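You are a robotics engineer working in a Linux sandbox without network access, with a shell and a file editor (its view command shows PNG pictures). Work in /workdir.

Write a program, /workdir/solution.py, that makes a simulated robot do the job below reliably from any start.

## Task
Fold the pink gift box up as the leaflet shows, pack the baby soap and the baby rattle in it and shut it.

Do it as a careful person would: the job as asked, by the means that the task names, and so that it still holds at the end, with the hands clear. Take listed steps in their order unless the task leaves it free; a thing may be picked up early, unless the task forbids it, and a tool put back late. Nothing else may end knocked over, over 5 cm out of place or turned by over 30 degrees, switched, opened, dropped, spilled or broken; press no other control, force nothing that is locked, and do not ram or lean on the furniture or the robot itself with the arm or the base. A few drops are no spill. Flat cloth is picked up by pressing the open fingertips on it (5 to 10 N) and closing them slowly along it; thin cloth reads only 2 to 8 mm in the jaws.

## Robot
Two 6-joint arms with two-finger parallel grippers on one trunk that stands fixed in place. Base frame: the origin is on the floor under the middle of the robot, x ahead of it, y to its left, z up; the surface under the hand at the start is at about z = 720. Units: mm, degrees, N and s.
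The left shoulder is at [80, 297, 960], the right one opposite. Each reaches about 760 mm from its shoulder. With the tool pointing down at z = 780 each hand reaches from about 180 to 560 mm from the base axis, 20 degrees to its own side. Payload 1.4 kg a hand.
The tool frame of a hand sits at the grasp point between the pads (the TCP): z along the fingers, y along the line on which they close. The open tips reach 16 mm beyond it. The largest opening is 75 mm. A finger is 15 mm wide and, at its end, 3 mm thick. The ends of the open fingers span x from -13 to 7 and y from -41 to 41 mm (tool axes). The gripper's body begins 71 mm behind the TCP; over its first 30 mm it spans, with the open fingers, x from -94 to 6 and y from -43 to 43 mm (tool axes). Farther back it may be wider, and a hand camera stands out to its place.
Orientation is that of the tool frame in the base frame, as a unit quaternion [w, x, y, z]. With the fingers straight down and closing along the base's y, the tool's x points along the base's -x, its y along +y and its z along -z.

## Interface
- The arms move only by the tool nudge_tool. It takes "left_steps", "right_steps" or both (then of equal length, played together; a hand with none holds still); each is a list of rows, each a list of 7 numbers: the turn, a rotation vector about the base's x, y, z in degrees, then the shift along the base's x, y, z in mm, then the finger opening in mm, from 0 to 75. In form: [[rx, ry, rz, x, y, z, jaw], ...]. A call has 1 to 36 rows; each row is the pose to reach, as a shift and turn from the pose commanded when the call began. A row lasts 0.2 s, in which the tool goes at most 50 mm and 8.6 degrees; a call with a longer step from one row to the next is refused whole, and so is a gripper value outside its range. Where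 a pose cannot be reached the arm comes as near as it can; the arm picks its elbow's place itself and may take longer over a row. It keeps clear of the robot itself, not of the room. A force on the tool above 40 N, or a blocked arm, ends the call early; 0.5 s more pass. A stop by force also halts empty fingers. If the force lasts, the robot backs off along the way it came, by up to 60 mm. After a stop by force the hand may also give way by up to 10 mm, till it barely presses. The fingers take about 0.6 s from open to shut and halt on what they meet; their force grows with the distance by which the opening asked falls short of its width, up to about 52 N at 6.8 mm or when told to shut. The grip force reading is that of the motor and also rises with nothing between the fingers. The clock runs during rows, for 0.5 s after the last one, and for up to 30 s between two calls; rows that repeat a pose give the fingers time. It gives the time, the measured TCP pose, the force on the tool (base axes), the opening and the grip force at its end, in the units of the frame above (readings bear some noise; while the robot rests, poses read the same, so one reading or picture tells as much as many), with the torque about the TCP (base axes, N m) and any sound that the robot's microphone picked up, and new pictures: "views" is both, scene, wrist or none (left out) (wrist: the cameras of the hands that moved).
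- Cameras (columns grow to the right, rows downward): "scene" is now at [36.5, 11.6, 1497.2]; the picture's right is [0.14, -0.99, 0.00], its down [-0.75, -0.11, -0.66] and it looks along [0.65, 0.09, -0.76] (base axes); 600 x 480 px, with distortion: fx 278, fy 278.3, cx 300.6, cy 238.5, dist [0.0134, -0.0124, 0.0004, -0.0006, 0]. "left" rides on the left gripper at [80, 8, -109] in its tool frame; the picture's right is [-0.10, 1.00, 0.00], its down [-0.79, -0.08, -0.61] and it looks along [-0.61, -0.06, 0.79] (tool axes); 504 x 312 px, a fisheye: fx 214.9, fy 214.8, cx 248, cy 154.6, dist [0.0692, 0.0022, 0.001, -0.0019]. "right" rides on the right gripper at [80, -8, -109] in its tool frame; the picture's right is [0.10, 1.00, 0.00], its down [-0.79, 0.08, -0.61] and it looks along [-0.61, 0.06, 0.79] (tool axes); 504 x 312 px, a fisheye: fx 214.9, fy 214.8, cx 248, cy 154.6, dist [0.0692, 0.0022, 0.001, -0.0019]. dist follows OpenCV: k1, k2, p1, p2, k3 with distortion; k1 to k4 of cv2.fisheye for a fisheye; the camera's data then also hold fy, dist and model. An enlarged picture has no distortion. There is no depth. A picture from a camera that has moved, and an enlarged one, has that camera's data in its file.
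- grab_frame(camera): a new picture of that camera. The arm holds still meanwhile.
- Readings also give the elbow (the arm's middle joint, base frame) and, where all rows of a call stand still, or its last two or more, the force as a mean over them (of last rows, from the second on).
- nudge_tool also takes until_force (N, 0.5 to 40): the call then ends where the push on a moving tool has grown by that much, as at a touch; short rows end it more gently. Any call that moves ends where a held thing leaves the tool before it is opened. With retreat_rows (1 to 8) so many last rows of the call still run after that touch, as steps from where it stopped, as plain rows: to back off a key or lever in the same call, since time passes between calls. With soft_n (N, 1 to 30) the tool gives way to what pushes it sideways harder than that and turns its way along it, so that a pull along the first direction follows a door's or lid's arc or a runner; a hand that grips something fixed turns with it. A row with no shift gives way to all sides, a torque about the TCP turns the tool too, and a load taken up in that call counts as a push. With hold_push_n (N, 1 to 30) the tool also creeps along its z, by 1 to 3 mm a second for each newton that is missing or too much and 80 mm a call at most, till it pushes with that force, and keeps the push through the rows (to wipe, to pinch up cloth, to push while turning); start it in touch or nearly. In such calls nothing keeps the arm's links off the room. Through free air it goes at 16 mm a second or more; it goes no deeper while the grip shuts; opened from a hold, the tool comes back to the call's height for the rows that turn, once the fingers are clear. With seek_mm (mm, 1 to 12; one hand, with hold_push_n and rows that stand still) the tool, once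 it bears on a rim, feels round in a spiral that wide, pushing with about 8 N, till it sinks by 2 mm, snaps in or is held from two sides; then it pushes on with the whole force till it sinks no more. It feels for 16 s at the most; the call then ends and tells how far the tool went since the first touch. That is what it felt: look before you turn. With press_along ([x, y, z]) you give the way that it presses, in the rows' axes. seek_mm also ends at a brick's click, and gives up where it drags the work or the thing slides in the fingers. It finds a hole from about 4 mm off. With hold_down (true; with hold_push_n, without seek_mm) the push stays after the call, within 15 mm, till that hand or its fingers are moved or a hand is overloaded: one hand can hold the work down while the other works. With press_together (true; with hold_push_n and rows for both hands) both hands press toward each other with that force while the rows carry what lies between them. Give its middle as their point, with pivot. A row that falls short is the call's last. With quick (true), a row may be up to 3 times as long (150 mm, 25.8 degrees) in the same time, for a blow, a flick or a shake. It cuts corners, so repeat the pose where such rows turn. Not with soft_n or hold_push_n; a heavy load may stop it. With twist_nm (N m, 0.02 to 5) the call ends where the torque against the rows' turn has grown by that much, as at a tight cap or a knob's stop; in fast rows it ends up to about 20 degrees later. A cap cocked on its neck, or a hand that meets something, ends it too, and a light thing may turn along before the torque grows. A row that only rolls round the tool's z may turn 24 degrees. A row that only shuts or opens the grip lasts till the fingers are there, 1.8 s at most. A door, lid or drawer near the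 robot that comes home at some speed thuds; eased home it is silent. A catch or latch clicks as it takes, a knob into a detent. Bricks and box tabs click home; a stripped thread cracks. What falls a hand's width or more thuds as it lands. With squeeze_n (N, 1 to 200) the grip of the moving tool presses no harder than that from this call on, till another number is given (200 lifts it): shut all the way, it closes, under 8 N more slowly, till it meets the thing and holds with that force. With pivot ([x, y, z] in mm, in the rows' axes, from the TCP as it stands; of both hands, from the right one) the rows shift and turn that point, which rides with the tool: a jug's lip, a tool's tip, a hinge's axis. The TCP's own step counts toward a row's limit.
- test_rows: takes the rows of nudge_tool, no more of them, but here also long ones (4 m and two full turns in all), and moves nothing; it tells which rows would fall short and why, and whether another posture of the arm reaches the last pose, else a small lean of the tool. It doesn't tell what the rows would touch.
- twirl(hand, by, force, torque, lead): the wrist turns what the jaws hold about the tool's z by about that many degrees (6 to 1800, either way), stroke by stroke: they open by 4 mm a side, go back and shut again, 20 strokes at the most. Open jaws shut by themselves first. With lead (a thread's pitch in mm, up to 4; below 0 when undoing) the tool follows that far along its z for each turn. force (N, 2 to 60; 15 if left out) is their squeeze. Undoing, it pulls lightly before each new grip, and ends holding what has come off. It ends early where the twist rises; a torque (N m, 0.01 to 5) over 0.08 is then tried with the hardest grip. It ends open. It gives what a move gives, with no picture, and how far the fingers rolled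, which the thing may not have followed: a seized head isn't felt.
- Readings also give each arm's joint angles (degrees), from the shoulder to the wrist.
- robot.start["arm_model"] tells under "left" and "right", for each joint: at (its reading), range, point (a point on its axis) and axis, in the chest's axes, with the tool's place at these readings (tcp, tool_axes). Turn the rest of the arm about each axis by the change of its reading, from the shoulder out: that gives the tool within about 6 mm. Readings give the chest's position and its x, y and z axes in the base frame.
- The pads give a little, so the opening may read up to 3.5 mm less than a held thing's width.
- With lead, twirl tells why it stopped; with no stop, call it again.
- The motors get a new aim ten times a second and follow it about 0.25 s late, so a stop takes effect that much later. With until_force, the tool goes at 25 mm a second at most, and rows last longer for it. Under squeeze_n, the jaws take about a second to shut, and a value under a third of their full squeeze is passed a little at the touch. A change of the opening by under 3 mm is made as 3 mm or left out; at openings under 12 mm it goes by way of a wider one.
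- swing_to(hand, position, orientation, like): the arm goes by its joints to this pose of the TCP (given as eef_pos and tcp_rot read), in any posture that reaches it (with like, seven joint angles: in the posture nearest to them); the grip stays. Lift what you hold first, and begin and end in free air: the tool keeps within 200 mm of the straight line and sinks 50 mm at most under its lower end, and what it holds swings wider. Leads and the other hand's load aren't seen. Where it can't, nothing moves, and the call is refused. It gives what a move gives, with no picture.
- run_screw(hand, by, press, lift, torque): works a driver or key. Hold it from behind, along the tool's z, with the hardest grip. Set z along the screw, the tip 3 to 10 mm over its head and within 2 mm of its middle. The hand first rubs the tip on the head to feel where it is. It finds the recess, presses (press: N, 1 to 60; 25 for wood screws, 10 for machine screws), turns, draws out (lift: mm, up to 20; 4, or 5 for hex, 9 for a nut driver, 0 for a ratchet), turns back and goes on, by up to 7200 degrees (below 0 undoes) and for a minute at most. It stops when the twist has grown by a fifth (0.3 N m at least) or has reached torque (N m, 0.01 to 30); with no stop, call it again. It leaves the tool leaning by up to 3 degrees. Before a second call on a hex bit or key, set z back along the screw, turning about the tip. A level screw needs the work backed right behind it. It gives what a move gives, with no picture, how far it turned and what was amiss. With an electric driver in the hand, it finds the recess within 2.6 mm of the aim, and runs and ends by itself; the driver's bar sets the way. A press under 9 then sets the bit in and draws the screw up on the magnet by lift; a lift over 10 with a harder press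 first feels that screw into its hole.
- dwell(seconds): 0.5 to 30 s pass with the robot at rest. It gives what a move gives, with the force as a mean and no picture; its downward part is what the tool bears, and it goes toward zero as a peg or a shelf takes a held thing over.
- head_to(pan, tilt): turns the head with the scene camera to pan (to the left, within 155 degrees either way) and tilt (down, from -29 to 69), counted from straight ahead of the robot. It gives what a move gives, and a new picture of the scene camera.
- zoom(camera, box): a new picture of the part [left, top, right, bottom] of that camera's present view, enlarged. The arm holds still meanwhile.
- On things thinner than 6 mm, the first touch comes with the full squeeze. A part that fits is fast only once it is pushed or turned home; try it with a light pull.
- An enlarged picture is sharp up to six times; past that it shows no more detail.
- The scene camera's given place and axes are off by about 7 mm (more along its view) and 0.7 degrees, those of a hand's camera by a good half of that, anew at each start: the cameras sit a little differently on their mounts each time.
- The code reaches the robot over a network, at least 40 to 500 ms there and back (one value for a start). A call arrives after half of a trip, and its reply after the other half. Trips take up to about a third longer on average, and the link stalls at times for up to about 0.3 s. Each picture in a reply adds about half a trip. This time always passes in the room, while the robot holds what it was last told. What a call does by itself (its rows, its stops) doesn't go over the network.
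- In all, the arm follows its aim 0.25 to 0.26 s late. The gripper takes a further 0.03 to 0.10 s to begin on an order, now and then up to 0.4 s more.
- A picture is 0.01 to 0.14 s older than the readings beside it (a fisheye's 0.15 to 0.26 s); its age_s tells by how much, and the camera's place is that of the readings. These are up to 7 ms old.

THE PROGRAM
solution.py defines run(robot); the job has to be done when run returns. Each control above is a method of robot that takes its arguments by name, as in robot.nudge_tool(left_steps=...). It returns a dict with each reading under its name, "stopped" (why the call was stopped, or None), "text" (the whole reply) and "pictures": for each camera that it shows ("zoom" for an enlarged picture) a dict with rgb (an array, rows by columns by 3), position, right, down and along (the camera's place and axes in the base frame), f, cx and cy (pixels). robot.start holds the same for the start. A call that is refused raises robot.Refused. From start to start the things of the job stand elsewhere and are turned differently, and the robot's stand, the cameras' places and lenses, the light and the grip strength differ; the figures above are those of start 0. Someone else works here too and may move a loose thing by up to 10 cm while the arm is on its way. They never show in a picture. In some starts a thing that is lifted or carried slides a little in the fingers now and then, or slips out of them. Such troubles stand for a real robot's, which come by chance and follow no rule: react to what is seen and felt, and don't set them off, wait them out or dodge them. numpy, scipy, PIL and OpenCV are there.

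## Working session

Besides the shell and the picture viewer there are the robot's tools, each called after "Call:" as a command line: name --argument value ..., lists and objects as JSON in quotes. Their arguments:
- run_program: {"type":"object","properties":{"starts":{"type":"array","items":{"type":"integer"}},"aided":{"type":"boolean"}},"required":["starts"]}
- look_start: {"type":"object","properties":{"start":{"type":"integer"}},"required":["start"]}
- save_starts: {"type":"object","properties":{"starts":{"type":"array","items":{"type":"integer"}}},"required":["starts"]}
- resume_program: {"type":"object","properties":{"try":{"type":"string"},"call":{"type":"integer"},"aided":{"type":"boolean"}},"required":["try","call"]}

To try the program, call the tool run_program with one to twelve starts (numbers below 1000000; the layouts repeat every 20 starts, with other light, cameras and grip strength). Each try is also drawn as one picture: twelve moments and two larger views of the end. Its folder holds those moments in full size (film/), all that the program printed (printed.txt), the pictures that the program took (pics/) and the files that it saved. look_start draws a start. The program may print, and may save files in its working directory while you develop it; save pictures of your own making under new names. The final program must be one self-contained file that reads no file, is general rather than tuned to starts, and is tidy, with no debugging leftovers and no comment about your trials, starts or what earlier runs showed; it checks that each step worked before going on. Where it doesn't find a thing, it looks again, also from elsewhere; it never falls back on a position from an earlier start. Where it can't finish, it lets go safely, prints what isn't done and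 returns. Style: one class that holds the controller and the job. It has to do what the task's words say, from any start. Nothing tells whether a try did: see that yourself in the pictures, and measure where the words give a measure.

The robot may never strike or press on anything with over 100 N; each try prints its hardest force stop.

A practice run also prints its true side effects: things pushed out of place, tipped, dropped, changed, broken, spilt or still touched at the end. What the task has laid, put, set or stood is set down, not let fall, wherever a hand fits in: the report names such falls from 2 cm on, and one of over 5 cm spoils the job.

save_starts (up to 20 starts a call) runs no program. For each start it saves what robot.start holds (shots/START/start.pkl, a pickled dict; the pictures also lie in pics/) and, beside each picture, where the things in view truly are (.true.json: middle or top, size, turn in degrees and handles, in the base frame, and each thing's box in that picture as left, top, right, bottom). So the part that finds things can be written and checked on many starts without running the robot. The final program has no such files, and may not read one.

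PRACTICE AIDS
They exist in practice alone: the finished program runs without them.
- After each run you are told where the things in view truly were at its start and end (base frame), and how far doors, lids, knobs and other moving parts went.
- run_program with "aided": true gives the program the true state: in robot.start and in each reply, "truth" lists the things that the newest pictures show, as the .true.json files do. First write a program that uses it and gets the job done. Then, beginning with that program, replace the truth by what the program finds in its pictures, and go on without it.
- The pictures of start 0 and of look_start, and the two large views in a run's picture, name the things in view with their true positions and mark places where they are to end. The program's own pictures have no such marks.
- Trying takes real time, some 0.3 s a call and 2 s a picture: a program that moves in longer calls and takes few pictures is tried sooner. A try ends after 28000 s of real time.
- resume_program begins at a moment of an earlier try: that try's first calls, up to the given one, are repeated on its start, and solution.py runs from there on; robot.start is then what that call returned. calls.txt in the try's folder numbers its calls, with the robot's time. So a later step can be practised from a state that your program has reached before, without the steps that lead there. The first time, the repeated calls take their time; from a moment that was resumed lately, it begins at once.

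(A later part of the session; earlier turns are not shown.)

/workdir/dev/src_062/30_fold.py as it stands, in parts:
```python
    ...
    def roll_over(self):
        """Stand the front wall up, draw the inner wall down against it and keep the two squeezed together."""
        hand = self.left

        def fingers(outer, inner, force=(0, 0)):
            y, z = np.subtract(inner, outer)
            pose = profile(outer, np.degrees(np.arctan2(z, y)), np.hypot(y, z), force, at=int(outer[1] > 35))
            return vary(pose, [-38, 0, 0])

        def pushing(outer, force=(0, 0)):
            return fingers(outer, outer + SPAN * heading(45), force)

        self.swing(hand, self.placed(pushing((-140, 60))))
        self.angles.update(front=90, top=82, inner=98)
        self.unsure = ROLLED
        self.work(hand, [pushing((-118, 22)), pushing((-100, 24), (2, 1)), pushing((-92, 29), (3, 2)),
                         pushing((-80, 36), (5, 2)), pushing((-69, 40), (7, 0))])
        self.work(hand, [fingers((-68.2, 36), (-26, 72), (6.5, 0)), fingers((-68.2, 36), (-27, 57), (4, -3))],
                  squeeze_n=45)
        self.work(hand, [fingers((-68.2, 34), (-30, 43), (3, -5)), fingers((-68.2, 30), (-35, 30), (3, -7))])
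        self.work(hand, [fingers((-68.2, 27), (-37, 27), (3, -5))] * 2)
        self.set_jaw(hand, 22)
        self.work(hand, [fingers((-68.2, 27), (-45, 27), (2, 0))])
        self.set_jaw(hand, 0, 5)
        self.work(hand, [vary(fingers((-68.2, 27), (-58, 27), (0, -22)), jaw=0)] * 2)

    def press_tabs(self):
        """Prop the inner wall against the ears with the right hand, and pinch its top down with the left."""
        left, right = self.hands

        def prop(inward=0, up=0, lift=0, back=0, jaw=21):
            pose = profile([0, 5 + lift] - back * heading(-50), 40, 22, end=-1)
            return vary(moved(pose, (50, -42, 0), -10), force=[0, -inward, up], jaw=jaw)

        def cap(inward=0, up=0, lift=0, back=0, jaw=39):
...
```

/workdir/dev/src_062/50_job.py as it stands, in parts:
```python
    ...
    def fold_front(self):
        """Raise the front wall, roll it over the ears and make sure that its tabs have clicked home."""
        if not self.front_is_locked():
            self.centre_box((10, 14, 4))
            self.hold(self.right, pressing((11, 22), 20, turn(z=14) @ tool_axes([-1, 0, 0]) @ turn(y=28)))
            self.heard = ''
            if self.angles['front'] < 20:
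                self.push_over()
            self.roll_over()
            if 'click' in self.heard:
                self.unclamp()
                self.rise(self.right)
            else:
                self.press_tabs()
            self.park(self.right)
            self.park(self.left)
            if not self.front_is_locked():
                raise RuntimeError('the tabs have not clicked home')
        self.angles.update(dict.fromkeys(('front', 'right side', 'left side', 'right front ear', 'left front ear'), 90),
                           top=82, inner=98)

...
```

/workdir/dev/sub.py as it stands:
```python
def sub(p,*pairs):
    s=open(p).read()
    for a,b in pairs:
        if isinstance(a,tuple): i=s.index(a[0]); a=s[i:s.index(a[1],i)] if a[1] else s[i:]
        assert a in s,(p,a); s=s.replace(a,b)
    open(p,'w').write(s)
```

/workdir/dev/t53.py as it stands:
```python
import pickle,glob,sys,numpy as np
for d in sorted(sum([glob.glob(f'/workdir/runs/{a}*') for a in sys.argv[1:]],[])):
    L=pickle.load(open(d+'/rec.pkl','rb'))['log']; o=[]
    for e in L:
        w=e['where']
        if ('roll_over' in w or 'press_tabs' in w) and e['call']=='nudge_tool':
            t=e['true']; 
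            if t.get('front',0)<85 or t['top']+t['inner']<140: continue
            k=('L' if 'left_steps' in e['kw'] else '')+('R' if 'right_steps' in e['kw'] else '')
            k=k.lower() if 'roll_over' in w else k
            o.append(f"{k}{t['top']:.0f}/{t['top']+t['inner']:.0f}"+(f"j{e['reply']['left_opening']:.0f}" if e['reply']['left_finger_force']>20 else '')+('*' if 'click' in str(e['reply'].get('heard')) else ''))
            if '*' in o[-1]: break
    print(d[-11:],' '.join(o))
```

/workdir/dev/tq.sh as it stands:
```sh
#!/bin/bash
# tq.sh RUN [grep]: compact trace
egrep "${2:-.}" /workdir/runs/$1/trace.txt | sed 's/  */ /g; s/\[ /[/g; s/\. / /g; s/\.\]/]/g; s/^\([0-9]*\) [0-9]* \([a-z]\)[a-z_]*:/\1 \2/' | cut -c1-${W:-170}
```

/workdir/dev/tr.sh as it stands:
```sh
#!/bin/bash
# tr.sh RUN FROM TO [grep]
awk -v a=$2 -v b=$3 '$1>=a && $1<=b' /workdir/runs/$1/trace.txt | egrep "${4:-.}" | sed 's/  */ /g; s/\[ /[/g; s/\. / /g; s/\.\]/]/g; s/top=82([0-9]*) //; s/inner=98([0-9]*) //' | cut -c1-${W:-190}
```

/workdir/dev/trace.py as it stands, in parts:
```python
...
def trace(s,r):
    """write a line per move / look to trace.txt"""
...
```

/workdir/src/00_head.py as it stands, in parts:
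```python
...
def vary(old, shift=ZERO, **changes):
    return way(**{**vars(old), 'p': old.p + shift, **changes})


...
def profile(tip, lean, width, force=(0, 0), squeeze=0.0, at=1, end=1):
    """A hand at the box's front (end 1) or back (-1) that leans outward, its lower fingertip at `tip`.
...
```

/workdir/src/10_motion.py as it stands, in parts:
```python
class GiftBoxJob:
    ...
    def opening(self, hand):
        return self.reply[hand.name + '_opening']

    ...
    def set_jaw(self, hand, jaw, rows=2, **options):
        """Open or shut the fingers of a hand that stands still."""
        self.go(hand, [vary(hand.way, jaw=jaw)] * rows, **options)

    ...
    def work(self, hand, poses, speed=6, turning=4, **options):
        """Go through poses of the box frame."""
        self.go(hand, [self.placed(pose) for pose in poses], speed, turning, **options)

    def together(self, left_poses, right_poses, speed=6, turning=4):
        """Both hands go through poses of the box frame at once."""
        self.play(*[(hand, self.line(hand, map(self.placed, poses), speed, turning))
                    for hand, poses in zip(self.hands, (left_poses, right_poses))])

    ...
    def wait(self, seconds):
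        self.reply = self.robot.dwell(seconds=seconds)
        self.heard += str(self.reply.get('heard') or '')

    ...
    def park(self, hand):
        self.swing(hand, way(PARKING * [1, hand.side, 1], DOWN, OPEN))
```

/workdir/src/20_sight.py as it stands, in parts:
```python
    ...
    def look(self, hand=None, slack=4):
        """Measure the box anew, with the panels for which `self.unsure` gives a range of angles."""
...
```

```bash
cd /workdir; ls runs | tail -30
```

```text
054_start17
055_start17
056_start17
057_start17
059_start20
059_start22
059_start23
059_start25
059_start26
059_start27
059_start28
059_start30
059_start32
059_start35
059_start36
059_start38
060_start28
061_start25
062_start41
062_start43
062_start44
062_start47
062_start49
062_start51
062_start53
062_start54
062_start55
062_start56
062_start57
062_start58
```

```bash
cd /workdir; W=170 dev/tr.sh 062_start53 512 540; echo; W=170 dev/tq.sh 062_start51 'roll_over|press_tabs' | head -20;  echo; W=170 dev/tq.sh 062_start49 'roll_over|press_tabs' | sed -n 3,12p
```

```text
512 830 push_over:1141 l [3 -171 4][3 -137 37] j47 g0 F[-3 -2 -3] [381 40 180] 
513 834 push_over:1142 l [3 -144 50][2 -112 83] j44 g1 F[-4 -5 -2] [381 40 180] front=19.1 top=13.7 inner=23 
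514 837 push_over:1144 l [3 -57 89][3 -26 122] j44 g1 F[0 -3 -3] [381 40 180] front=86.3 top=10.5 inner=18.5 
515 841 push_over:1145 l [2 -36 44][2 -4 75] j43 g0 F[0 1 8] [381 40 180] front=84.5 top=81 inner=43.2 sL=89.7 
516 843 push_over:1146 l [1 -37 42][2 -4 74] j45 g0 F[1 6 10] [381 40 180] front=85.2 top=79 inner=50.5 
517 847 push_over:1147 l [3 -118 58][3 -84 91] j46 g0 F[3 1 1] [381 40 180] front=43.8 top=42.3 inner=25 eFL=89.2 
518 848 roll_over:1162 l [-39 -139 58][-39 -85 112] j75 g0 F[4 1 1] [381 40 180] 
519 852 roll_over:1165 l [-35 -68 38][-35 -15 93] j75 g0 F[0 -7 -3] [381 40 180] eFR=90.4 front=90.5 eFL=90.4 
520 855 roll_over:1167 l [-37 -67 40][-37 -27 61] j44 g2 F[5 -6 5] [381 40 180] top=56.9 inner=30.1 
521 857 roll_over:1169 l [-38 -67 27][-37 -34 27] j32 g2 F[5 -6 7] [381 40 180] top=96.4 inner=44.7 
522 858 roll_over:1170 l [-37 -68 26][-37 -37 26] j29 g2 F[1 -2 7] [381 40 180] inner=48.1 
524 861 roll_over:1171 l [-37 -68 25][-37 -45 25] j22 g5 F[-1 -2 8] [381 40 180] top=97.7 inner=58.9 
525 862 roll_over:1172 l [-37 -68 24][-37 -45 24] j22 g4 F[-5 3 -1] [381 40 180] 
526 864 roll_over:1173 l [-37 -67 25][-37 -48 25] j19 g42 F[-3 0 1] [381 40 179] eFR=89.7 top=90.4 inner=70.3 eFL=89.7 
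527 866 roll_over:1174 l [-37 -68 26][-37 -50 26] j17 g48 F[1 0 19] [381 40 179] front=89.4 top=84.2 inner=80.5 
528 870 press_tabs:1188 r [-1 71 97][5 72 97] j5 g0 F[1 0 -2] [381 40 179] top=81.7 inner=84.1 
529 873 press_tabs:1189 r [64 25 109][68 41 96] j19 g0 F[-4 -2 -1] [381 40 179] top=80.2 inner=86.5 
530 876 press_tabs:1190 r [53 -42 28][56 -26 15] j19 g0 F[2 3 2] [381 40 179] top=78.9 inner=88.4 
531 879 press_tabs:1191 r [49 -54 18][52 -38 4] j20 g0 F[4 15 30] [381 41 178] top=76.4 inner=92.8 
532 881 press_tabs:1192 l [-38 -67 25][-38 -53 25] j13 g57 F[-2 -1 0] [381 41 178] front=90.5 top=71.6 inner=100.1 
533 883 press_tabs:1193 l [-39 -77 25][-39 -53 25] j24 g0 F[-1 0 -1] [382 44 179] eBR=87.9 front=89 top=73.2 inner=95.9 
534 885 press_tabs:1194 l [-39 -79 73][-38 -54 73] j24 g0 F[0 -1 -2] [382 44 179] top=73.7 inner=95.4 
535 887 press_tabs:1195 l [-15 -96 38][-16 -78 72] j37 g0 F[2 0 2] [382 44 179] top=74.2 inner=94.8 
536 891 press_tabs:1196 l [-10 -71 17][-10 -53 54] j39 g12 F[3 -12 22] [382 45 179] top=77.5 inner=91.6 
537 893 press_tabs:1202 r [49 -57 18][53 -41 4] j21 g0 F[2 20 18] [382 45 179] 
538 894 press_tabs:1202 l [-10 -71 18][-10 -53 54] j39 g13 F[3 -13 29] [382 45 179] 
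539 895 press_tabs:1202 l [-9 -70 18][-10 -53 54] j39 g22 F[4 -14 30] [382 45 179] 
540 896 press_tabs:1202 r [50 -57 13][52 -46 4] j13 g0 F[-1 2 2] [382 45 179] 2 back=-1.1 
540 TROUBLE RuntimeError('stopped in row 1 (right hand): the force on the tool passed its limit at 40 N (the readings are from after the stop); the commanded pose is now 

586 r1162 l [-40 -141 60][-39 -87 114] j75 g0 F[5 1 2] [384 40 180] 
587 r1165 l [-33 -67 37][-33 -14 91] j75 g0 F[0 -7 -2] [384 40 180] eFR=90.4 front=90.5 eFL=90.4 
588 r1167 l [-34 -66 39][-34 -26 60] j44 g1 F[6 -5 5] [384 39 179] inner=29.3 top=59.5 
589 r1169 l [-36 -66 26][-35 -33 26] j32 g2 F[5 -6 6] [384 39 179] inner=44.6 top=97 
590 r1170 l [-35 -66 26][-35 -36 26] j28 g4 F[1 -1 7] [384 39 179] inner=48.9 
592 r1171 l [-35 -66 26][-35 -44 25] j21 g5 F[-2 -1 9] [384 39 179] inner=60.1 
593 r1172 l [-35 -65 25][-35 -43 24] j21 g5 F[-5 2 -1] [384 39 179] 
594 r1173 l [-35 -65 25][-35 -45 25] j19 g36 F[-1 -3 0] [385 39 179] eFR=89.6 front=90 inner=68.6 top=91.8 eFL=89.7 
595 r1174 l [-35 -67 25][-35 -48 25] j18 g39 F[-1 0 20] [385 39 179] front=89.1 inner=74.8 top=88.4 
596 p1188 r [-2 73 95][4 74 95] j5 g0 F[0 -1 -2] [385 39 179] eBR=91.9 sR=90.6 inner=77.6 top=86.4 
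597 p1189 r [65 26 107][68 41 94] j19 g0 F[-4 -1 -1] [385 39 179] inner=79.5 top=85.1 
598 p1190 r [51 -42 26][54 -27 13] j19 g0 F[3 3 2] [385 39 179] inner=82.5 top=82.8 
599 p1191 r [48 -52 15][51 -35 1] j21 g0 F[4 17 31] [384 41 178] front=89.6 inner=89.6 top=78.2 
600 p1192 l [-37 -68 24][-37 -52 25] j15 g41 F[0 -1 0] [384 41 178] inner=92 top=76.5 
601 p1193 l [-40 -78 24][-39 -52 24] j25 g0 F[-3 1 -1] [385 43 178] front=88.8 inner=87.8 top=78.7 
602 p1194 l [-38 -78 71][-37 -53 71] j25 g0 F[0 0 -2] [385 44 178] 
603 p1195 l [-15 -96 40][-15 -78 76] j39 g0 F[3 1 2] [385 44 178] inner=87 top=79.6 
604 p1196 l [-10 -70 14][-10 -52 53] j41 g11 F[2 -13 22] [385 44 178] inner=84.4 top=82.1 
605 p1202 r [48 -55 17][51 -38 2] j21 g0 F[2 20 20] [385 44 178] 
606 p1202 l [-9 -70 14][-10 -51 53] j42 g13 F[3 -13 28] [385 44 178] 

538 r1167 l [-36 -64 39][-36 -24 60] j44 g1 F[3 -6 5] [378 40 179] top=50.9 inner=38.9 
539 r1169 l [-37 -65 26][-37 -33 26] j30 g3 F[4 -4 6] [378 40 179] top=86.7 inner=58 
540 r1170 l [-37 -65 22][-37 -33 22] j30 g2 F[-1 -1 5] [378 40 179] top=89.4 
541 r1171 l [-38 -66 21][-38 -43 21] j22 g9 F[-2 0 8] [378 40 179] eFR=89.6 top=94.7 front=89.9 inner=64.5 eFL=89.6 
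542 r1172 l [-38 -66 21][-38 -44 21] j22 g7 F[-4 1 -3] [378 40 179] 
543 r1173 l [-38 -65 21][-38 -46 21] j18 g36 F[-3 0 0] [378 40 179] top=83.1 inner=81.4 
544 r1174 l [-38 -65 21][-38 -55 21] j9 g39 F[-2 4 19] [378 40 179] top=69.8 inner=110.3 
545 p1188 r [-6 73 97][1 75 97] j6 g0 F[0 -1 -1] [378 40 179] 1 top=71.1 inner=109.1 back=-0.7 
546 p1189 r [64 23 111][68 38 98] j19 g0 F[-4 -1 -2] [378 40 179] 1 
547 p1190 r [52 -46 31][55 -30 18] j19 g0 F[3 3 2] [379 40 179] 1 
```

```bash
cd /workdir; for d in runs/062_start* runs/059_start*; do b=$(basename $d); echo -n "$b "; egrep 'roll_over' $d/trace.txt | egrep 'F\[ *-?[0-9]+ +-?[0-9]+ +(1[5-9]|2[0-9])\]' | sed 's/  */ /g; s/\[ /[/g; s/\. / /g; s/\.\]/]/g' | cut -d' ' -f4-30 | cut -c1-110 | head -1; echo; done | grep -v '^$'
```

```text
062_start41 l [-38 -66 23][-38 -56 23] j8 g40 F[-4 2 19] [385 43 179] inner=121.1 top=58.3 
062_start43 l [-38 -66 20][-38 -56 21] j9 g43 F[-2 3 18] [379 40 176] eFR=89.6 inner=101.4 top=79 
062_start44 l [-37 -66 21][-37 -49 22] j16 g34 F[-3 2 19] [378 45 178] front=88.8 inner=85.7 top=81.3 
062_start47 l [-37 -64 21][-37 -47 22] j15 g42 F[1 0 18] [379 30 177] inner=90.7 top=78.2 
062_start49 l [-38 -65 21][-38 -55 21] j9 g39 F[-2 4 19] [378 40 179] top=69.8 inner=110.3 
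062_start51 l [-35 -67 25][-35 -48 25] j18 g39 F[-1 0 20] [385 39 179] front=89.1 inner=74.8 top=88.4 
062_start53 l [-37 -68 26][-37 -50 26] j17 g48 F[1 0 19] [381 40 179] front=89.4 top=84.2 inner=80.5 
062_start54 l [-38 -67 23][-37 -50 24] j16 g46 F[-2 1 19] [383 37 179] inner=86.3 top=80.6 front=89.2 
062_start55 l [-38 -64 20][-38 -47 21] j16 g35 F[-2 2 16] [373 36 -180] inner=88.6 top=79.5 front=88.9 
062_start56 
062_start57 l [-38 -65 20][-38 -50 21] j14 g42 F[0 0 18] [380 43 179] inner=97 top=74.2 
062_start58 l [-37 -67 25][-37 -50 25] j16 g34 F[-4 0 20] [381 42 178] sL=88.9 front=89.1 top=81.2 inner=85.5 
059_start20 l [-36 -67 24][-36 -50 25] j16 g44 F[-3 1 20] [376 43 179] inner=82.8 top=83.1 front=89 
059_start22 l [-39 -65 23][-39 -47 24] j17 g38 F[-3 2 19] [383 33 179] front=88.8 top=85 inner=80.2 sL=89.1 
059_start23 l [-38 -66 24][-38 -49 25] j16 g37 F[-3 0 21] [381 41 179] inner=86.5 top=80.6 
059_start25 l [-38 -64 19][-38 -54 19] j8 g41 F[-3 4 15] [373 35 -179] inner=121.1 top=58.3 
059_start26 l [-38 -66 25][-38 -49 26] j16 g44 F[-2 1 19] [382 41 180] front=88.8 top=82.4 inner=84.1 
059_start27 
059_start28 l [-37 -67 25][-37 -58 25] j8 g40 F[-1 3 20] [374 40 -179] inner=121.1 top=58.3 
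059_start30 l [-37 -65 21][-37 -49 22] j14 g36 F[-3 3 18] [382 41 179] inner=94.1 top=76 front=89 
059_start32 l [-36 -66 23][-36 -50 23] j14 g48 F[0 -1 19] [380 39 -179] inner=94.7 top=75.1 
059_start35 
059_start36 
059_start38 l [-35 -67 25][-35 -49 26] j17 g38 F[-2 2 20] [380 43 177] front=88.8 top=85 inner=80.2 
```

```bash
cd /workdir; python3 dev/t53.py 059 060 061; W=150 dev/tq.sh 060_start28 | head -20; W=150 dev/tq.sh 061_start25 | head -20
```

```text
059_start20 l97/140 l98/146 l98/157 lr98/157 l98/157 l91/161j19 l83/166j16 R81/167j16 R79/168j15 R78/168j15 R74/170j14 L70/173j12 l70/178 l69/178 l69/178 l72/150 l73/153 l76/163 l76/163 l69/180j8 l69/180j8 R69/180j8 R69/180j8 R69/180j8 R69/180j8 L69/180j8 L69/179 L69/179 L69/179 R70/180 L81/180*
059_start22 l93/144 l96/149 l97/158 lr97/158 l97/158 l90/162j19 l85/165j17 R83/166j17 R82/167j16 R73/172j13 R74/180j9 L75/180j9 L76/180 L76/180 L77/180 R75/180 L77/180 R78/180 L80/180*
059_start23 l97/142 lr98/142 l97/144 lr98/148 l92/160j20 lr90/161j19 l92/158 l86/163j18 l81/167j16 R75/170j14 R73/172j13 R71/173j12 R71/180j9 L71/180j9 L72/180 L72/180 L72/180 R71/180 L72/180 R76/180 L80/179 L80/179j41*
059_start25 l19/145 l21/148 l29/156 l30/156 l56/179j8 l58/179j8 R59/179j8 R59/180j8 R59/179j8 R60/180j8 L60/180j8 L59/178 L59/178 L59/178 R59/180 L60/180 R75/180 L77/180 L88/180j40*
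059_start26 l98/141 lr98/141 l98/145 lr98/145 l94/159j20 lr92/160j20 l92/156 l90/162j18 l82/166j16 R80/168j15 R78/169j14 R77/169j14 R74/171j13 L69/180j8 L70/178 L70/178 L70/178 R70/178 L70/178 R70/178 L70/178 L70/178j40 L70/178j38 L70/178j36 LR70/178 R70/180 L81/180*
059_start27 
059_start28 l17/140 lr17/142 l18/144 lr18/144 l26/153 l28/154 l55/179j8 l58/179j8 R59/180j8 R59/179j8 R59/180j8 R59/180j8 L59/179j8 L59/178 L59/178 L59/178 R59/179 L62/180 R72/180 L72/180 L70/180j41 L70/180j39 L70/180j39 LR65/180 R64/180 L64/180 R64/180 L64/180 L65/180j41 L65/179j39 L65/180j39 LR63/180 R62/180 L62/180 R62/180 L62/180 L63/180j42 L63/180j41 L64/180j41 LR63/180 l54/160 l52/153 l55/163 l55/163 l59/180j8 l60/180j8 R60/180j8 R60/180j8 R60/180j8 R60/180j8 L60/180j8 L60/178 L60/178 L60/178 R60/180 L72/180 R82/180*
059_start30 l89/144 l92/148 l96/158 l96/159 l88/163j19 l76/170j14 R72/180j8 R72/180j8 R72/180j8 R72/180j8 L72/180j8 L73/179 L74/179 L74/179 R75/180 L80/180*
059_start32 l90/144 l92/147 l96/159 lr96/159 l96/159 l87/163j19 l75/170j14 R72/172j13 R75/180j9 R75/180j9 R74/180j9 L74/180j9 L76/180 L76/180 L76/180 R77/180 L80/180*
059_start35 
059_start36 
059_start38 l98/140 l98/144 lr98/144 l98/157 lr98/157 l98/156 l92/161j19 l85/165j17 R83/166j16 R76/170j14 R74/170j14 R70/180j9 L71/180j9 L70/178 L70/178 L70/178 R69/179 L86/180*
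060_start28 R59/180j8 R59/179j8 R59/180j8 R59/180j8 L59/179j8 L59/178 L59/178 L59/178 L71/179 R81/180*
061_start25 R59/179j8 R59/180j8 R59/179j8 R59/179j8 L60/180j8 L59/178 L59/178 L59/178 L69/179 R81/180*
517 p1188 r [1 70 96][5 72 96] j4 g0 F[1 1 -2] [374 41 -179] inner=120.6 eFR=90 top=58.9 front=90.5 sR=87.8 eFL=90 eBL=87.3 sL=87.8 eBR=82.4 
518 p1189 r [66 25 109][70 42 95] j21 g0 F[-2 -2 -1] [374 41 -179] 
519 p1190 r [54 -44 28][57 -27 14] j21 g0 F[1 3 2] [374 41 -179] 
520 p1191 r [48 -60 19][51 -44 5] j20 g0 F[2 12 26] [373 42 -180] 
521 p1192 l [-38 -69 24][-37 -59 24] j8 g40 F[3 0 -2] [373 42 -180] inner=120.1 
522 p1193 l [-37 -76 24][-37 -51 24] j24 g0 F[1 -1 0] [373 42 -180] inner=119.4 
523 p1194 l [-38 -78 72][-37 -53 71] j24 g0 F[2 0 -2] [373 42 -180] 
524 p1195 l [-12 -96 36][-13 -78 71] j39 g0 F[0 0 2] [373 42 -180] 
525 p1196 l [-12 -67 16][-12 -49 55] j41 g12 F[3 -9 20] [373 42 -180] inner=108.3 top=71.1 sR=88.4 sL=88.4 
526 p1202 r [49 -60 17][52 -44 3] j21 g0 F[2 18 15] [373 42 -180] inner=99.6 top=80.8 front=90 click, click
527 p1203 l [-12 -68 15][-12 -50 53] j41 g12 F[4 -3 19] r [48 -61 18][51 -45 4] j20 g0 F[3 4 5] [373 42 -180] 
528 p1204 r [54 -42 21][55 -32 13] j11 g0 F[-1 -3 -4] [374 42 -180] inner=98.1 front=89.5 
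529 p1205 r [63 26 107][64 32 102] j6 g0 F[-3 -2 -2] [374 42 -180] 
530 p1206 l [-15 -114 69][-15 -95 110] j44 g0 F[1 0 -3] [375 40 -179] 
532 849 r [92 421 204][96 497 205] j75 g0 F[0 -1 -3] [375 40 -179] 
534 853 l [68 -415 201][70 -338 203] j75 g0 F[1 1 -2] [375 40 -179] 
537 LOOK [1] err [1.8 -1.2 0.3] front=87(90) top=6(81) inner=5(98) eBR=87(82) 
487 p1188 r [-6 71 100][0 73 100] j5 g0 F[0 0 -2] [373 35 -179] inner=120.3 top=59.1 front=90.5 eFR=90 eFL=90 back=-0.5 sL=87.9 sR=87.8 eBL=84.1 eBR=8
488 p1189 r [63 22 112][67 39 98] j21 g0 F[-4 -1 -1] [373 35 -179] 
489 p1190 r [54 -47 31][57 -30 17] j21 g0 F[2 3 1] [373 35 -179] 
490 p1191 r [49 -62 18][52 -46 4] j20 g0 F[2 10 22] [372 37 180] back=-0 
491 p1192 l [-37 -67 20][-37 -58 20] j8 g41 F[0 3 -5] [372 37 180] 
492 p1193 l [-37 -77 22][-37 -52 21] j24 g0 F[-3 2 -2] [372 38 180] inner=119.3 
493 p1194 l [-39 -77 76][-38 -52 75] j24 g0 F[1 0 -2] [372 38 180] 
494 p1195 l [-13 -97 42][-14 -79 78] j39 g0 F[-1 0 2] [372 38 180] 
495 p1196 l [-11 -65 14][-11 -47 53] j42 g11 F[0 -10 20] [372 38 180] inner=110.2 top=69.1 sR=88.3 
496 p1202 r [48 -62 17][51 -46 3] j20 g0 F[2 17 15] [372 38 180] inner=99.4 top=81 sL=88.9 sR=88.9 click, click
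497 p1203 l [-11 -67 13][-11 -48 51] j41 g10 F[2 -3 17] r [47 -62 18][50 -46 4] j20 g0 F[2 3 5] [372 38 180] front=89.6 
498 p1204 r [52 -43 22][54 -35 15] j10 g0 F[-2 -3 -3] [372 38 180] inner=98.1 
499 p1205 r [63 27 110][64 33 104] j8 g0 F[-3 -3 -1] [372 38 180] 
500 p1206 l [-17 -114 70][-17 -95 111] j44 g0 F[2 2 -1] [373 37 -180] 
501 1053 r [90 417 203][94 493 203] j75 g0 F[1 1 -2] [373 37 -180] 
502 1057 l [65 -419 204][67 -343 205] j75 g0 F[1 0 -2] [373 37 -180] 
505 LOOK [1] err [-1.1 -0.6 -0 ] front=87(90) top=6(81) inner=4(98) eFL=85(90) 
```

```bash
cd /workdir; cat dev/sub.py; cat dev/ed1.py | head -20; cat dev/dry3.py; cat dev/stub2.py; cat dev/offrep.sh
```

```text
def sub(p,*pairs):
    s=open(p).read()
    for a,b in pairs:
        if isinstance(a,tuple): i=s.index(a[0]); a=s[i:s.index(a[1],i)] if a[1] else s[i:]
        assert a in s,(p,a); s=s.replace(a,b)
    open(p,'w').write(s)
from sub import sub
sub('/workdir/src/20_sight.py',
 (("    def sight_fingertips(self, hand):","    def calibrate_hands(self):"),'''    def sight_fingertips(self, hand):
        """Note where the hand's camera sees the ends of its own open fingers, which stay dark in all pictures."""
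        picture = self.robot.zoom(camera=hand.name, box=[168, 100, 328, 200])['pictures']['zoom']
        bright = cv2.GaussianBlur(picture['rgb'].max(2).astype(np.float32), (0, 0), 0.8)
        hand.glimpses.append(np.minimum(bright / np.percentile(bright, 70), 1))
        bright, middle, ends = np.max(hand.glimpses, 0), np.array([picture['cx'], picture['cy']]), []
        for expected in tips_in_view(*hand.given_mount):
            (left, top), (right, bottom) = (np.maximum(middle + picture['f'] * (expected + reach), 0).astype(int)
                                            for reach in (-0.09, 0.11))
            window = bright[top:bottom, left:right]
            dark = (window < np.percentile(window, (3, 70)).mean()).astype(np.uint8)
            _, labels, sizes, _ = cv2.connectedComponentsWithStats(cv2.morphologyEx(dark, cv2.MORPH_OPEN, np.ones((3, 3))))
            rows, columns = np.nonzero(labels == np.r_[0, sizes[1:, cv2.CC_STAT_AREA]].argmax())
            if rows.min() > 0:
                ends.append([left + columns[rows <= rows.min() + 4].mean(), top + rows.min()])
        hand.tips = (np.array(ends) - middle) / picture['f'] if len(ends) == 2 else None

'''),
# kinematic dry run of the whole job on a layout: readings follow commands, looks are scripted
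import pickle,sys,numpy as np,os,json,glob
G={'__name__':'x'}; exec(compile(open('/workdir/solution.py').read(),'solution.py','exec'),G); globals().update(G)
st=int(sys.argv[1]); os.makedirs(f'/tmp/dry{st}',exist_ok=True); os.chdir(f'/tmp/dry{st}')
S=pickle.load(open(f'/workdir/shots/{st}/start.pkl','rb')); T={}
for f in glob.glob(f'/workdir/shots/{st}/pics/*.true.json'):
    d=json.load(open(f)); d=d if isinstance(d,list) else d.get('things',d)
    for t in d: T[t['name']]=t
place=np.array([*T['pink gift box']['centre'][:2],T['pink gift box']['yaw']%360])
class Fake:
    Refused=KeyError
    def __init__(s): s.start=dict(S); s.t=0; s.jaw={'left':75,'right':75}
    def __getattr__(s,k):
        def f(**kw):
            r=dict(S,pictures={},stopped=None,text='')
            s.t+=.5+.2*len(kw.get('left_steps') or kw.get('right_steps') or [])+kw.get('seconds',0); r['time_s']=s.t
            for h in JOB[0].hands:
                r[h.name+'_joint angles']=np.insert(h.q,2,0)
                if h.name+'_steps' in kw: s.jaw[h.name]=kw[h.name+'_steps'][-1][6]
                r[h.name+'_opening']=s.jaw[h.name]
            if kw.get('squeeze_n')==24: r['heard']='click'
            return r
        return f
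JOB=[]
def cs(s):
    JOB.append(s); s.place=place; s.park(s.left); s.park(s.right); s.robot.true['place']=place
    for th,o in zip(s.things,(17.5,27)):
        t=T[th.name]; th.true=np.r_[laid_at(np.array([0,o]),(*t['centre'][:2],t['yaw']),0)[:2],t['yaw']]
def look(s,hand=None,slack=4):
    for n,(a,b) in s.unsure.items():
        if 'ear' in n: s.angles[n]=(88 if s.angles[n]>60 else 74 if s.angles[n]>-8 or 'left' in n else 25) if b>50 else -38
        elif a==78: s.angles[n]=90
        elif s.unsure is ROLLED: pass
        elif s.unsure is RAISED: s.angles.update(back=43,lid=6)
        elif n=='flap' and (a,b) in((10,80),(0,110)): pass
        elif n=='back' and b<70: s.angles[n]=15 if b==45 else 43
        elif n=='lid' and b<30: s.angles[n]=6
        elif n in('back','lid') or (a,b)==(40,110): pass
        else: s.angles[n]=min(b,88.5 if n!='flap' else 60,s.angles[n]+(12 if n=='inner' else 24))
    s.unsure={}
def locate(s,th):
    if th.place is None: th.place=th.true
def stands(s,thing):
    offset = (thing.outline[:, 2].min() + thing.outline[:, 2].max()) / 2
    return [(*laid_at(np.array([0, -offset]), (400,390*thing.hand.side, yaw), 0)[:2], yaw) for yaw in (90, -90, 60, 120, -60, -120, 30, 150, -30, -150, 0, 180)]
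J=GiftBoxJob
J.calibrate_scene=cs; J.calibrate=lambda s,n:0; J.look=look; J.locate=locate; J.stands=stands; J.camera=lambda s,h=None:SimpleNamespace(hand=h)
J.find_thing=staticmethod(lambda *a:True); J.check_grip=lambda *a:0
if len(sys.argv)>2: exec(open(sys.argv[2]).read())
r=Fake(); G['run'](r); print('ok',st,r.t); os.system("egrep -h 'PLAN|TROUBLE' trace.txt")
exec(open('/workdir/dev/stub.py').read())
OFF=np.array(eval(os.environ['OFF']),float)
_cb=GiftBoxJob.centre_box
def cb(s,slack=(16,25,4)):
    if os.environ.get('TURN'):
        s.place=WORKPLACE+OFF; _cb(s,(30,40,1)); print('centre',{k:round(v) for k,v in s.angles.items() if abs(v)>1 and k in('inner','right side','left side','front','right back ear')},s.place.round())
    s.place=WORKPLACE+(OFF*slack if os.environ.get("REL") else OFF)
GiftBoxJob.centre_box=cb
for f in /tmp/off_*.txt; do echo "== $f"; egrep "^Trouble|Not done|shut\.$|^[A-Za-z]*Error|^centre" $f | uniq -c | cut -c1-150; grep "'gap'" $f | python3 -c "
import sys
o=[]
for l in sys.stdin:
    k,v=l.split(' ',1); v=eval(v,{'np':__import__('numpy')})
    if v['gap']<8 or v['trunk']<4: o.append(f\"{k} gap{v['gap']} tr{v['trunk']}\")
print('; '.join(o))"; done
```

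```bash
cd /workdir; cat > dev/ed1.py <<'EOF'
from sub import sub
sub('/workdir/src/30_fold.py',
 ('''        """Stand the front wall up, draw the inner wall down against it and keep the two squeezed together."""''',
  '''        """Stand the front wall up and draw the inner wall down toward it."""'''),
 (("        self.set_jaw(hand, 22)\n","    def press_tabs(self):"),'''
    def squeeze_front(self):
        """Squeeze the two walls together, lower down if the tabs stick on the base; then bear down on them."""
        hand = self.left
        for height in (24, 18, 14):
            self.set_jaw(hand, 22)
            self.work(hand, [vary(profile((-68.2, height), 0, 23.2, (2, 0)), [-38, 0, 0])] * 2, speed=3)
            self.set_jaw(hand, 0, 5)
            self.wait(4)
            if self.opening(hand) < 11:
                break
        self.work(hand, [vary(profile((-68.2, height), 0, 10.2, (0, -22), at=0), [-38, 0, 0], jaw=0)] * 2)

'''))
sub('/workdir/src/50_job.py',
 ("            self.roll_over()\n","            self.roll_over()\n            self.squeeze_front()\n"))
EOF
cd dev; python3 ed1.py; cd ..; cat > dev/j5.py <<'EOF'
def job(s,r):
    trace(s,r); s.heard=''
    s.squeeze_front(); s.press_tabs(); s.park(s.right); s.park(s.left); s.look(); print(repr(s.heard))
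EOF
python3 dev/mkres2.py 062_start53:522 062_start51:590; ./b2.sh dev/j5.py dev/res.py; sed -n 520,524p runs/062_start53/calls.txt | cut -c1-200
```

```text
062_start53:522 nudge_tool ['roll_over', 'work', 'go', 'wrapped', 'play', 'send'] None 858.6
062_start51:590 nudge_tool ['roll_over', 'work', 'go', 'wrapped', 'play', 'send'] None 962.6
520 855.3 s nudge_tool
521 857.6 s nudge_tool
522 858.6 s nudge_tool
523 860.0 s nudge_tool
524 861.2 s nudge_tool
```

Call:
resume_program --try "062_start53" --call 522 --aided true

```text
start 53: the program ran to its end; ended at 939 s after 35 calls; force stops 0; side effects: none; picture: runs/063_start53/film.png
truly, at the start (base frame, mm): pink gift box middle [467.0, -39.0, 721.0], turned 151.0 degrees; baby soap middle [633.0, 181.0, 729.0], turned 73.0 degrees; pink gift box inside top [466.0, -40.0, 723.0], turned 151.0 degrees; baby rattle middle [644.0, -381.0, 729.0], turned 114.0 degrees; pink gift box lid flap middle [339.0, -271.0, 721.0], turned to 0.0 degrees (shut 90.0, open 0.0); pink gift box lid middle [380.0, -198.0, 721.0], turned to -0.0 degrees (shut 90.0, open 0.0); pink gift box left lid wing middle [467.0, -249.0, 721.0], turned to 0.0 degrees (shut 90.0, open 0.0); pink gift box right lid wing middle [289.0, -151.0, 721.0], turned to 0.0 degrees (shut 90.0, open 0.0); pink gift box right front ear middle [412.0, 97.0, 721.0], turned to -0.0 degrees (shut 90.0, open 0.0)
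truly, at the end (base frame, mm): pink gift box middle [382.0, 40.0, 722.0], turned 180.0 degrees; baby soap middle [410.0, 394.0, 729.0], turned 90.0 degrees; pink gift box inside top [382.0, 39.0, 723.0], turned 180.0 degrees; baby rattle middle [644.0, -381.0, 729.0], turned 114.0 degrees; pink gift box lid flap middle [380.0, -224.0, 722.0], turned to 0.1 degrees (shut 90.0, open 0.0); pink gift box right lid wing middle [279.0, -143.0, 722.0], turned to 0.1 degrees (shut 90.0, open 0.0); pink gift box lid middle [381.0, -141.0, 722.0], turned to 0.1 degrees (shut 90.0, open 0.0); pink gift box wall top middle [382.0, 104.0, 774.0], turned to 91.1 degrees (shut 90.0, open 0.0); pink gift box right front ear middle [326.0, 104.0, 748.0], turned to 89.6 degrees (shut 90.0, open 0.0); pink gift box front wall middle [382.0, 107.0, 748.0], turned to 89.5 degrees (shut 90.0, open 0.0); pink gift box inner wall middle [382.0, 100.0, 748.0], turned to 88.1 degrees (shut 90.0, open 0.0); pink gift box left front ear middle [440.0, 103.0, 748.0], turned to 89.6 degrees (shut 90.0, open 0.0); pink gift box left lid wing middle [483.0, -145.0, 722.0], turned to 0.1 degrees (shut 90.0, open 0.0); pink gift box right side middle [296.0, 41.0, 748.0], turned to 90.6 degrees (shut 90.0, open 0.0); pink gift box back wall middle [381.0, -53.0, 722.0], turned to -0.1 degrees (shut 90.0, open 0.0); pink gift box right back ear middle [325.0, -24.0, 748.0], turned to 87.7 degrees (shut 90.0, open 0.0)
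truly, parts that move: pink gift box lid flap turns from 90 (shut) to 0 (open) degrees: 0 at the start, 0 to 0.1 on the way, 0.1 at the end; pink gift box lid turns from 90 (shut) to 0 (open) degrees: -0 at the start, -0.1 to 0.4 on the way, 0.1 at the end; pink gift box left lid wing turns from 90 (shut) to 0 (open) degrees: 0 at the start, 0 to 0.1 on the way, 0.1 at the end; pink gift box right lid wing turns from 90 (shut) to 0 (open) degrees: 0 at the start, 0 to 0.1 on the way, 0.1 at the end; pink gift box right front ear turns from 90 (shut) to 0 (open) degrees: -0 at the start, -57.4 to 172 on the way, 89.6 at the end; pink gift box back wall turns from 90 (shut) to 0 (open) degrees: -0 at the start, -1.2 to 1 on the way, -0.1 at the end; pink gift box left back ear turns from 90 (shut) to 0 (open) degrees: 0 at the start, -64.5 to 160.9 on the way, 85 at the end; pink gift box right back ear turns from 90 (shut) to 0 (open) degrees: 0 at the start, -57.4 to 169.2 on the way, 87.7 at the end
NOTE 523 860.0 stopped in row 2 (left hand): the held thing left the tool; the commanded pose is now the  ['stopped in row 2 (left hand): the held thing left the tool; the commanded pose is now the measured one']
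NOTE 533 883.2 stopped in row 3 (left hand): the held thing left the tool; the commanded pose is now the  ['stopped in row 3 (left hand): the held thing left the tool; the commanded pose is now the measured one']
NOTE 546 917.8  ['heard: click, click']
'click, click'
```

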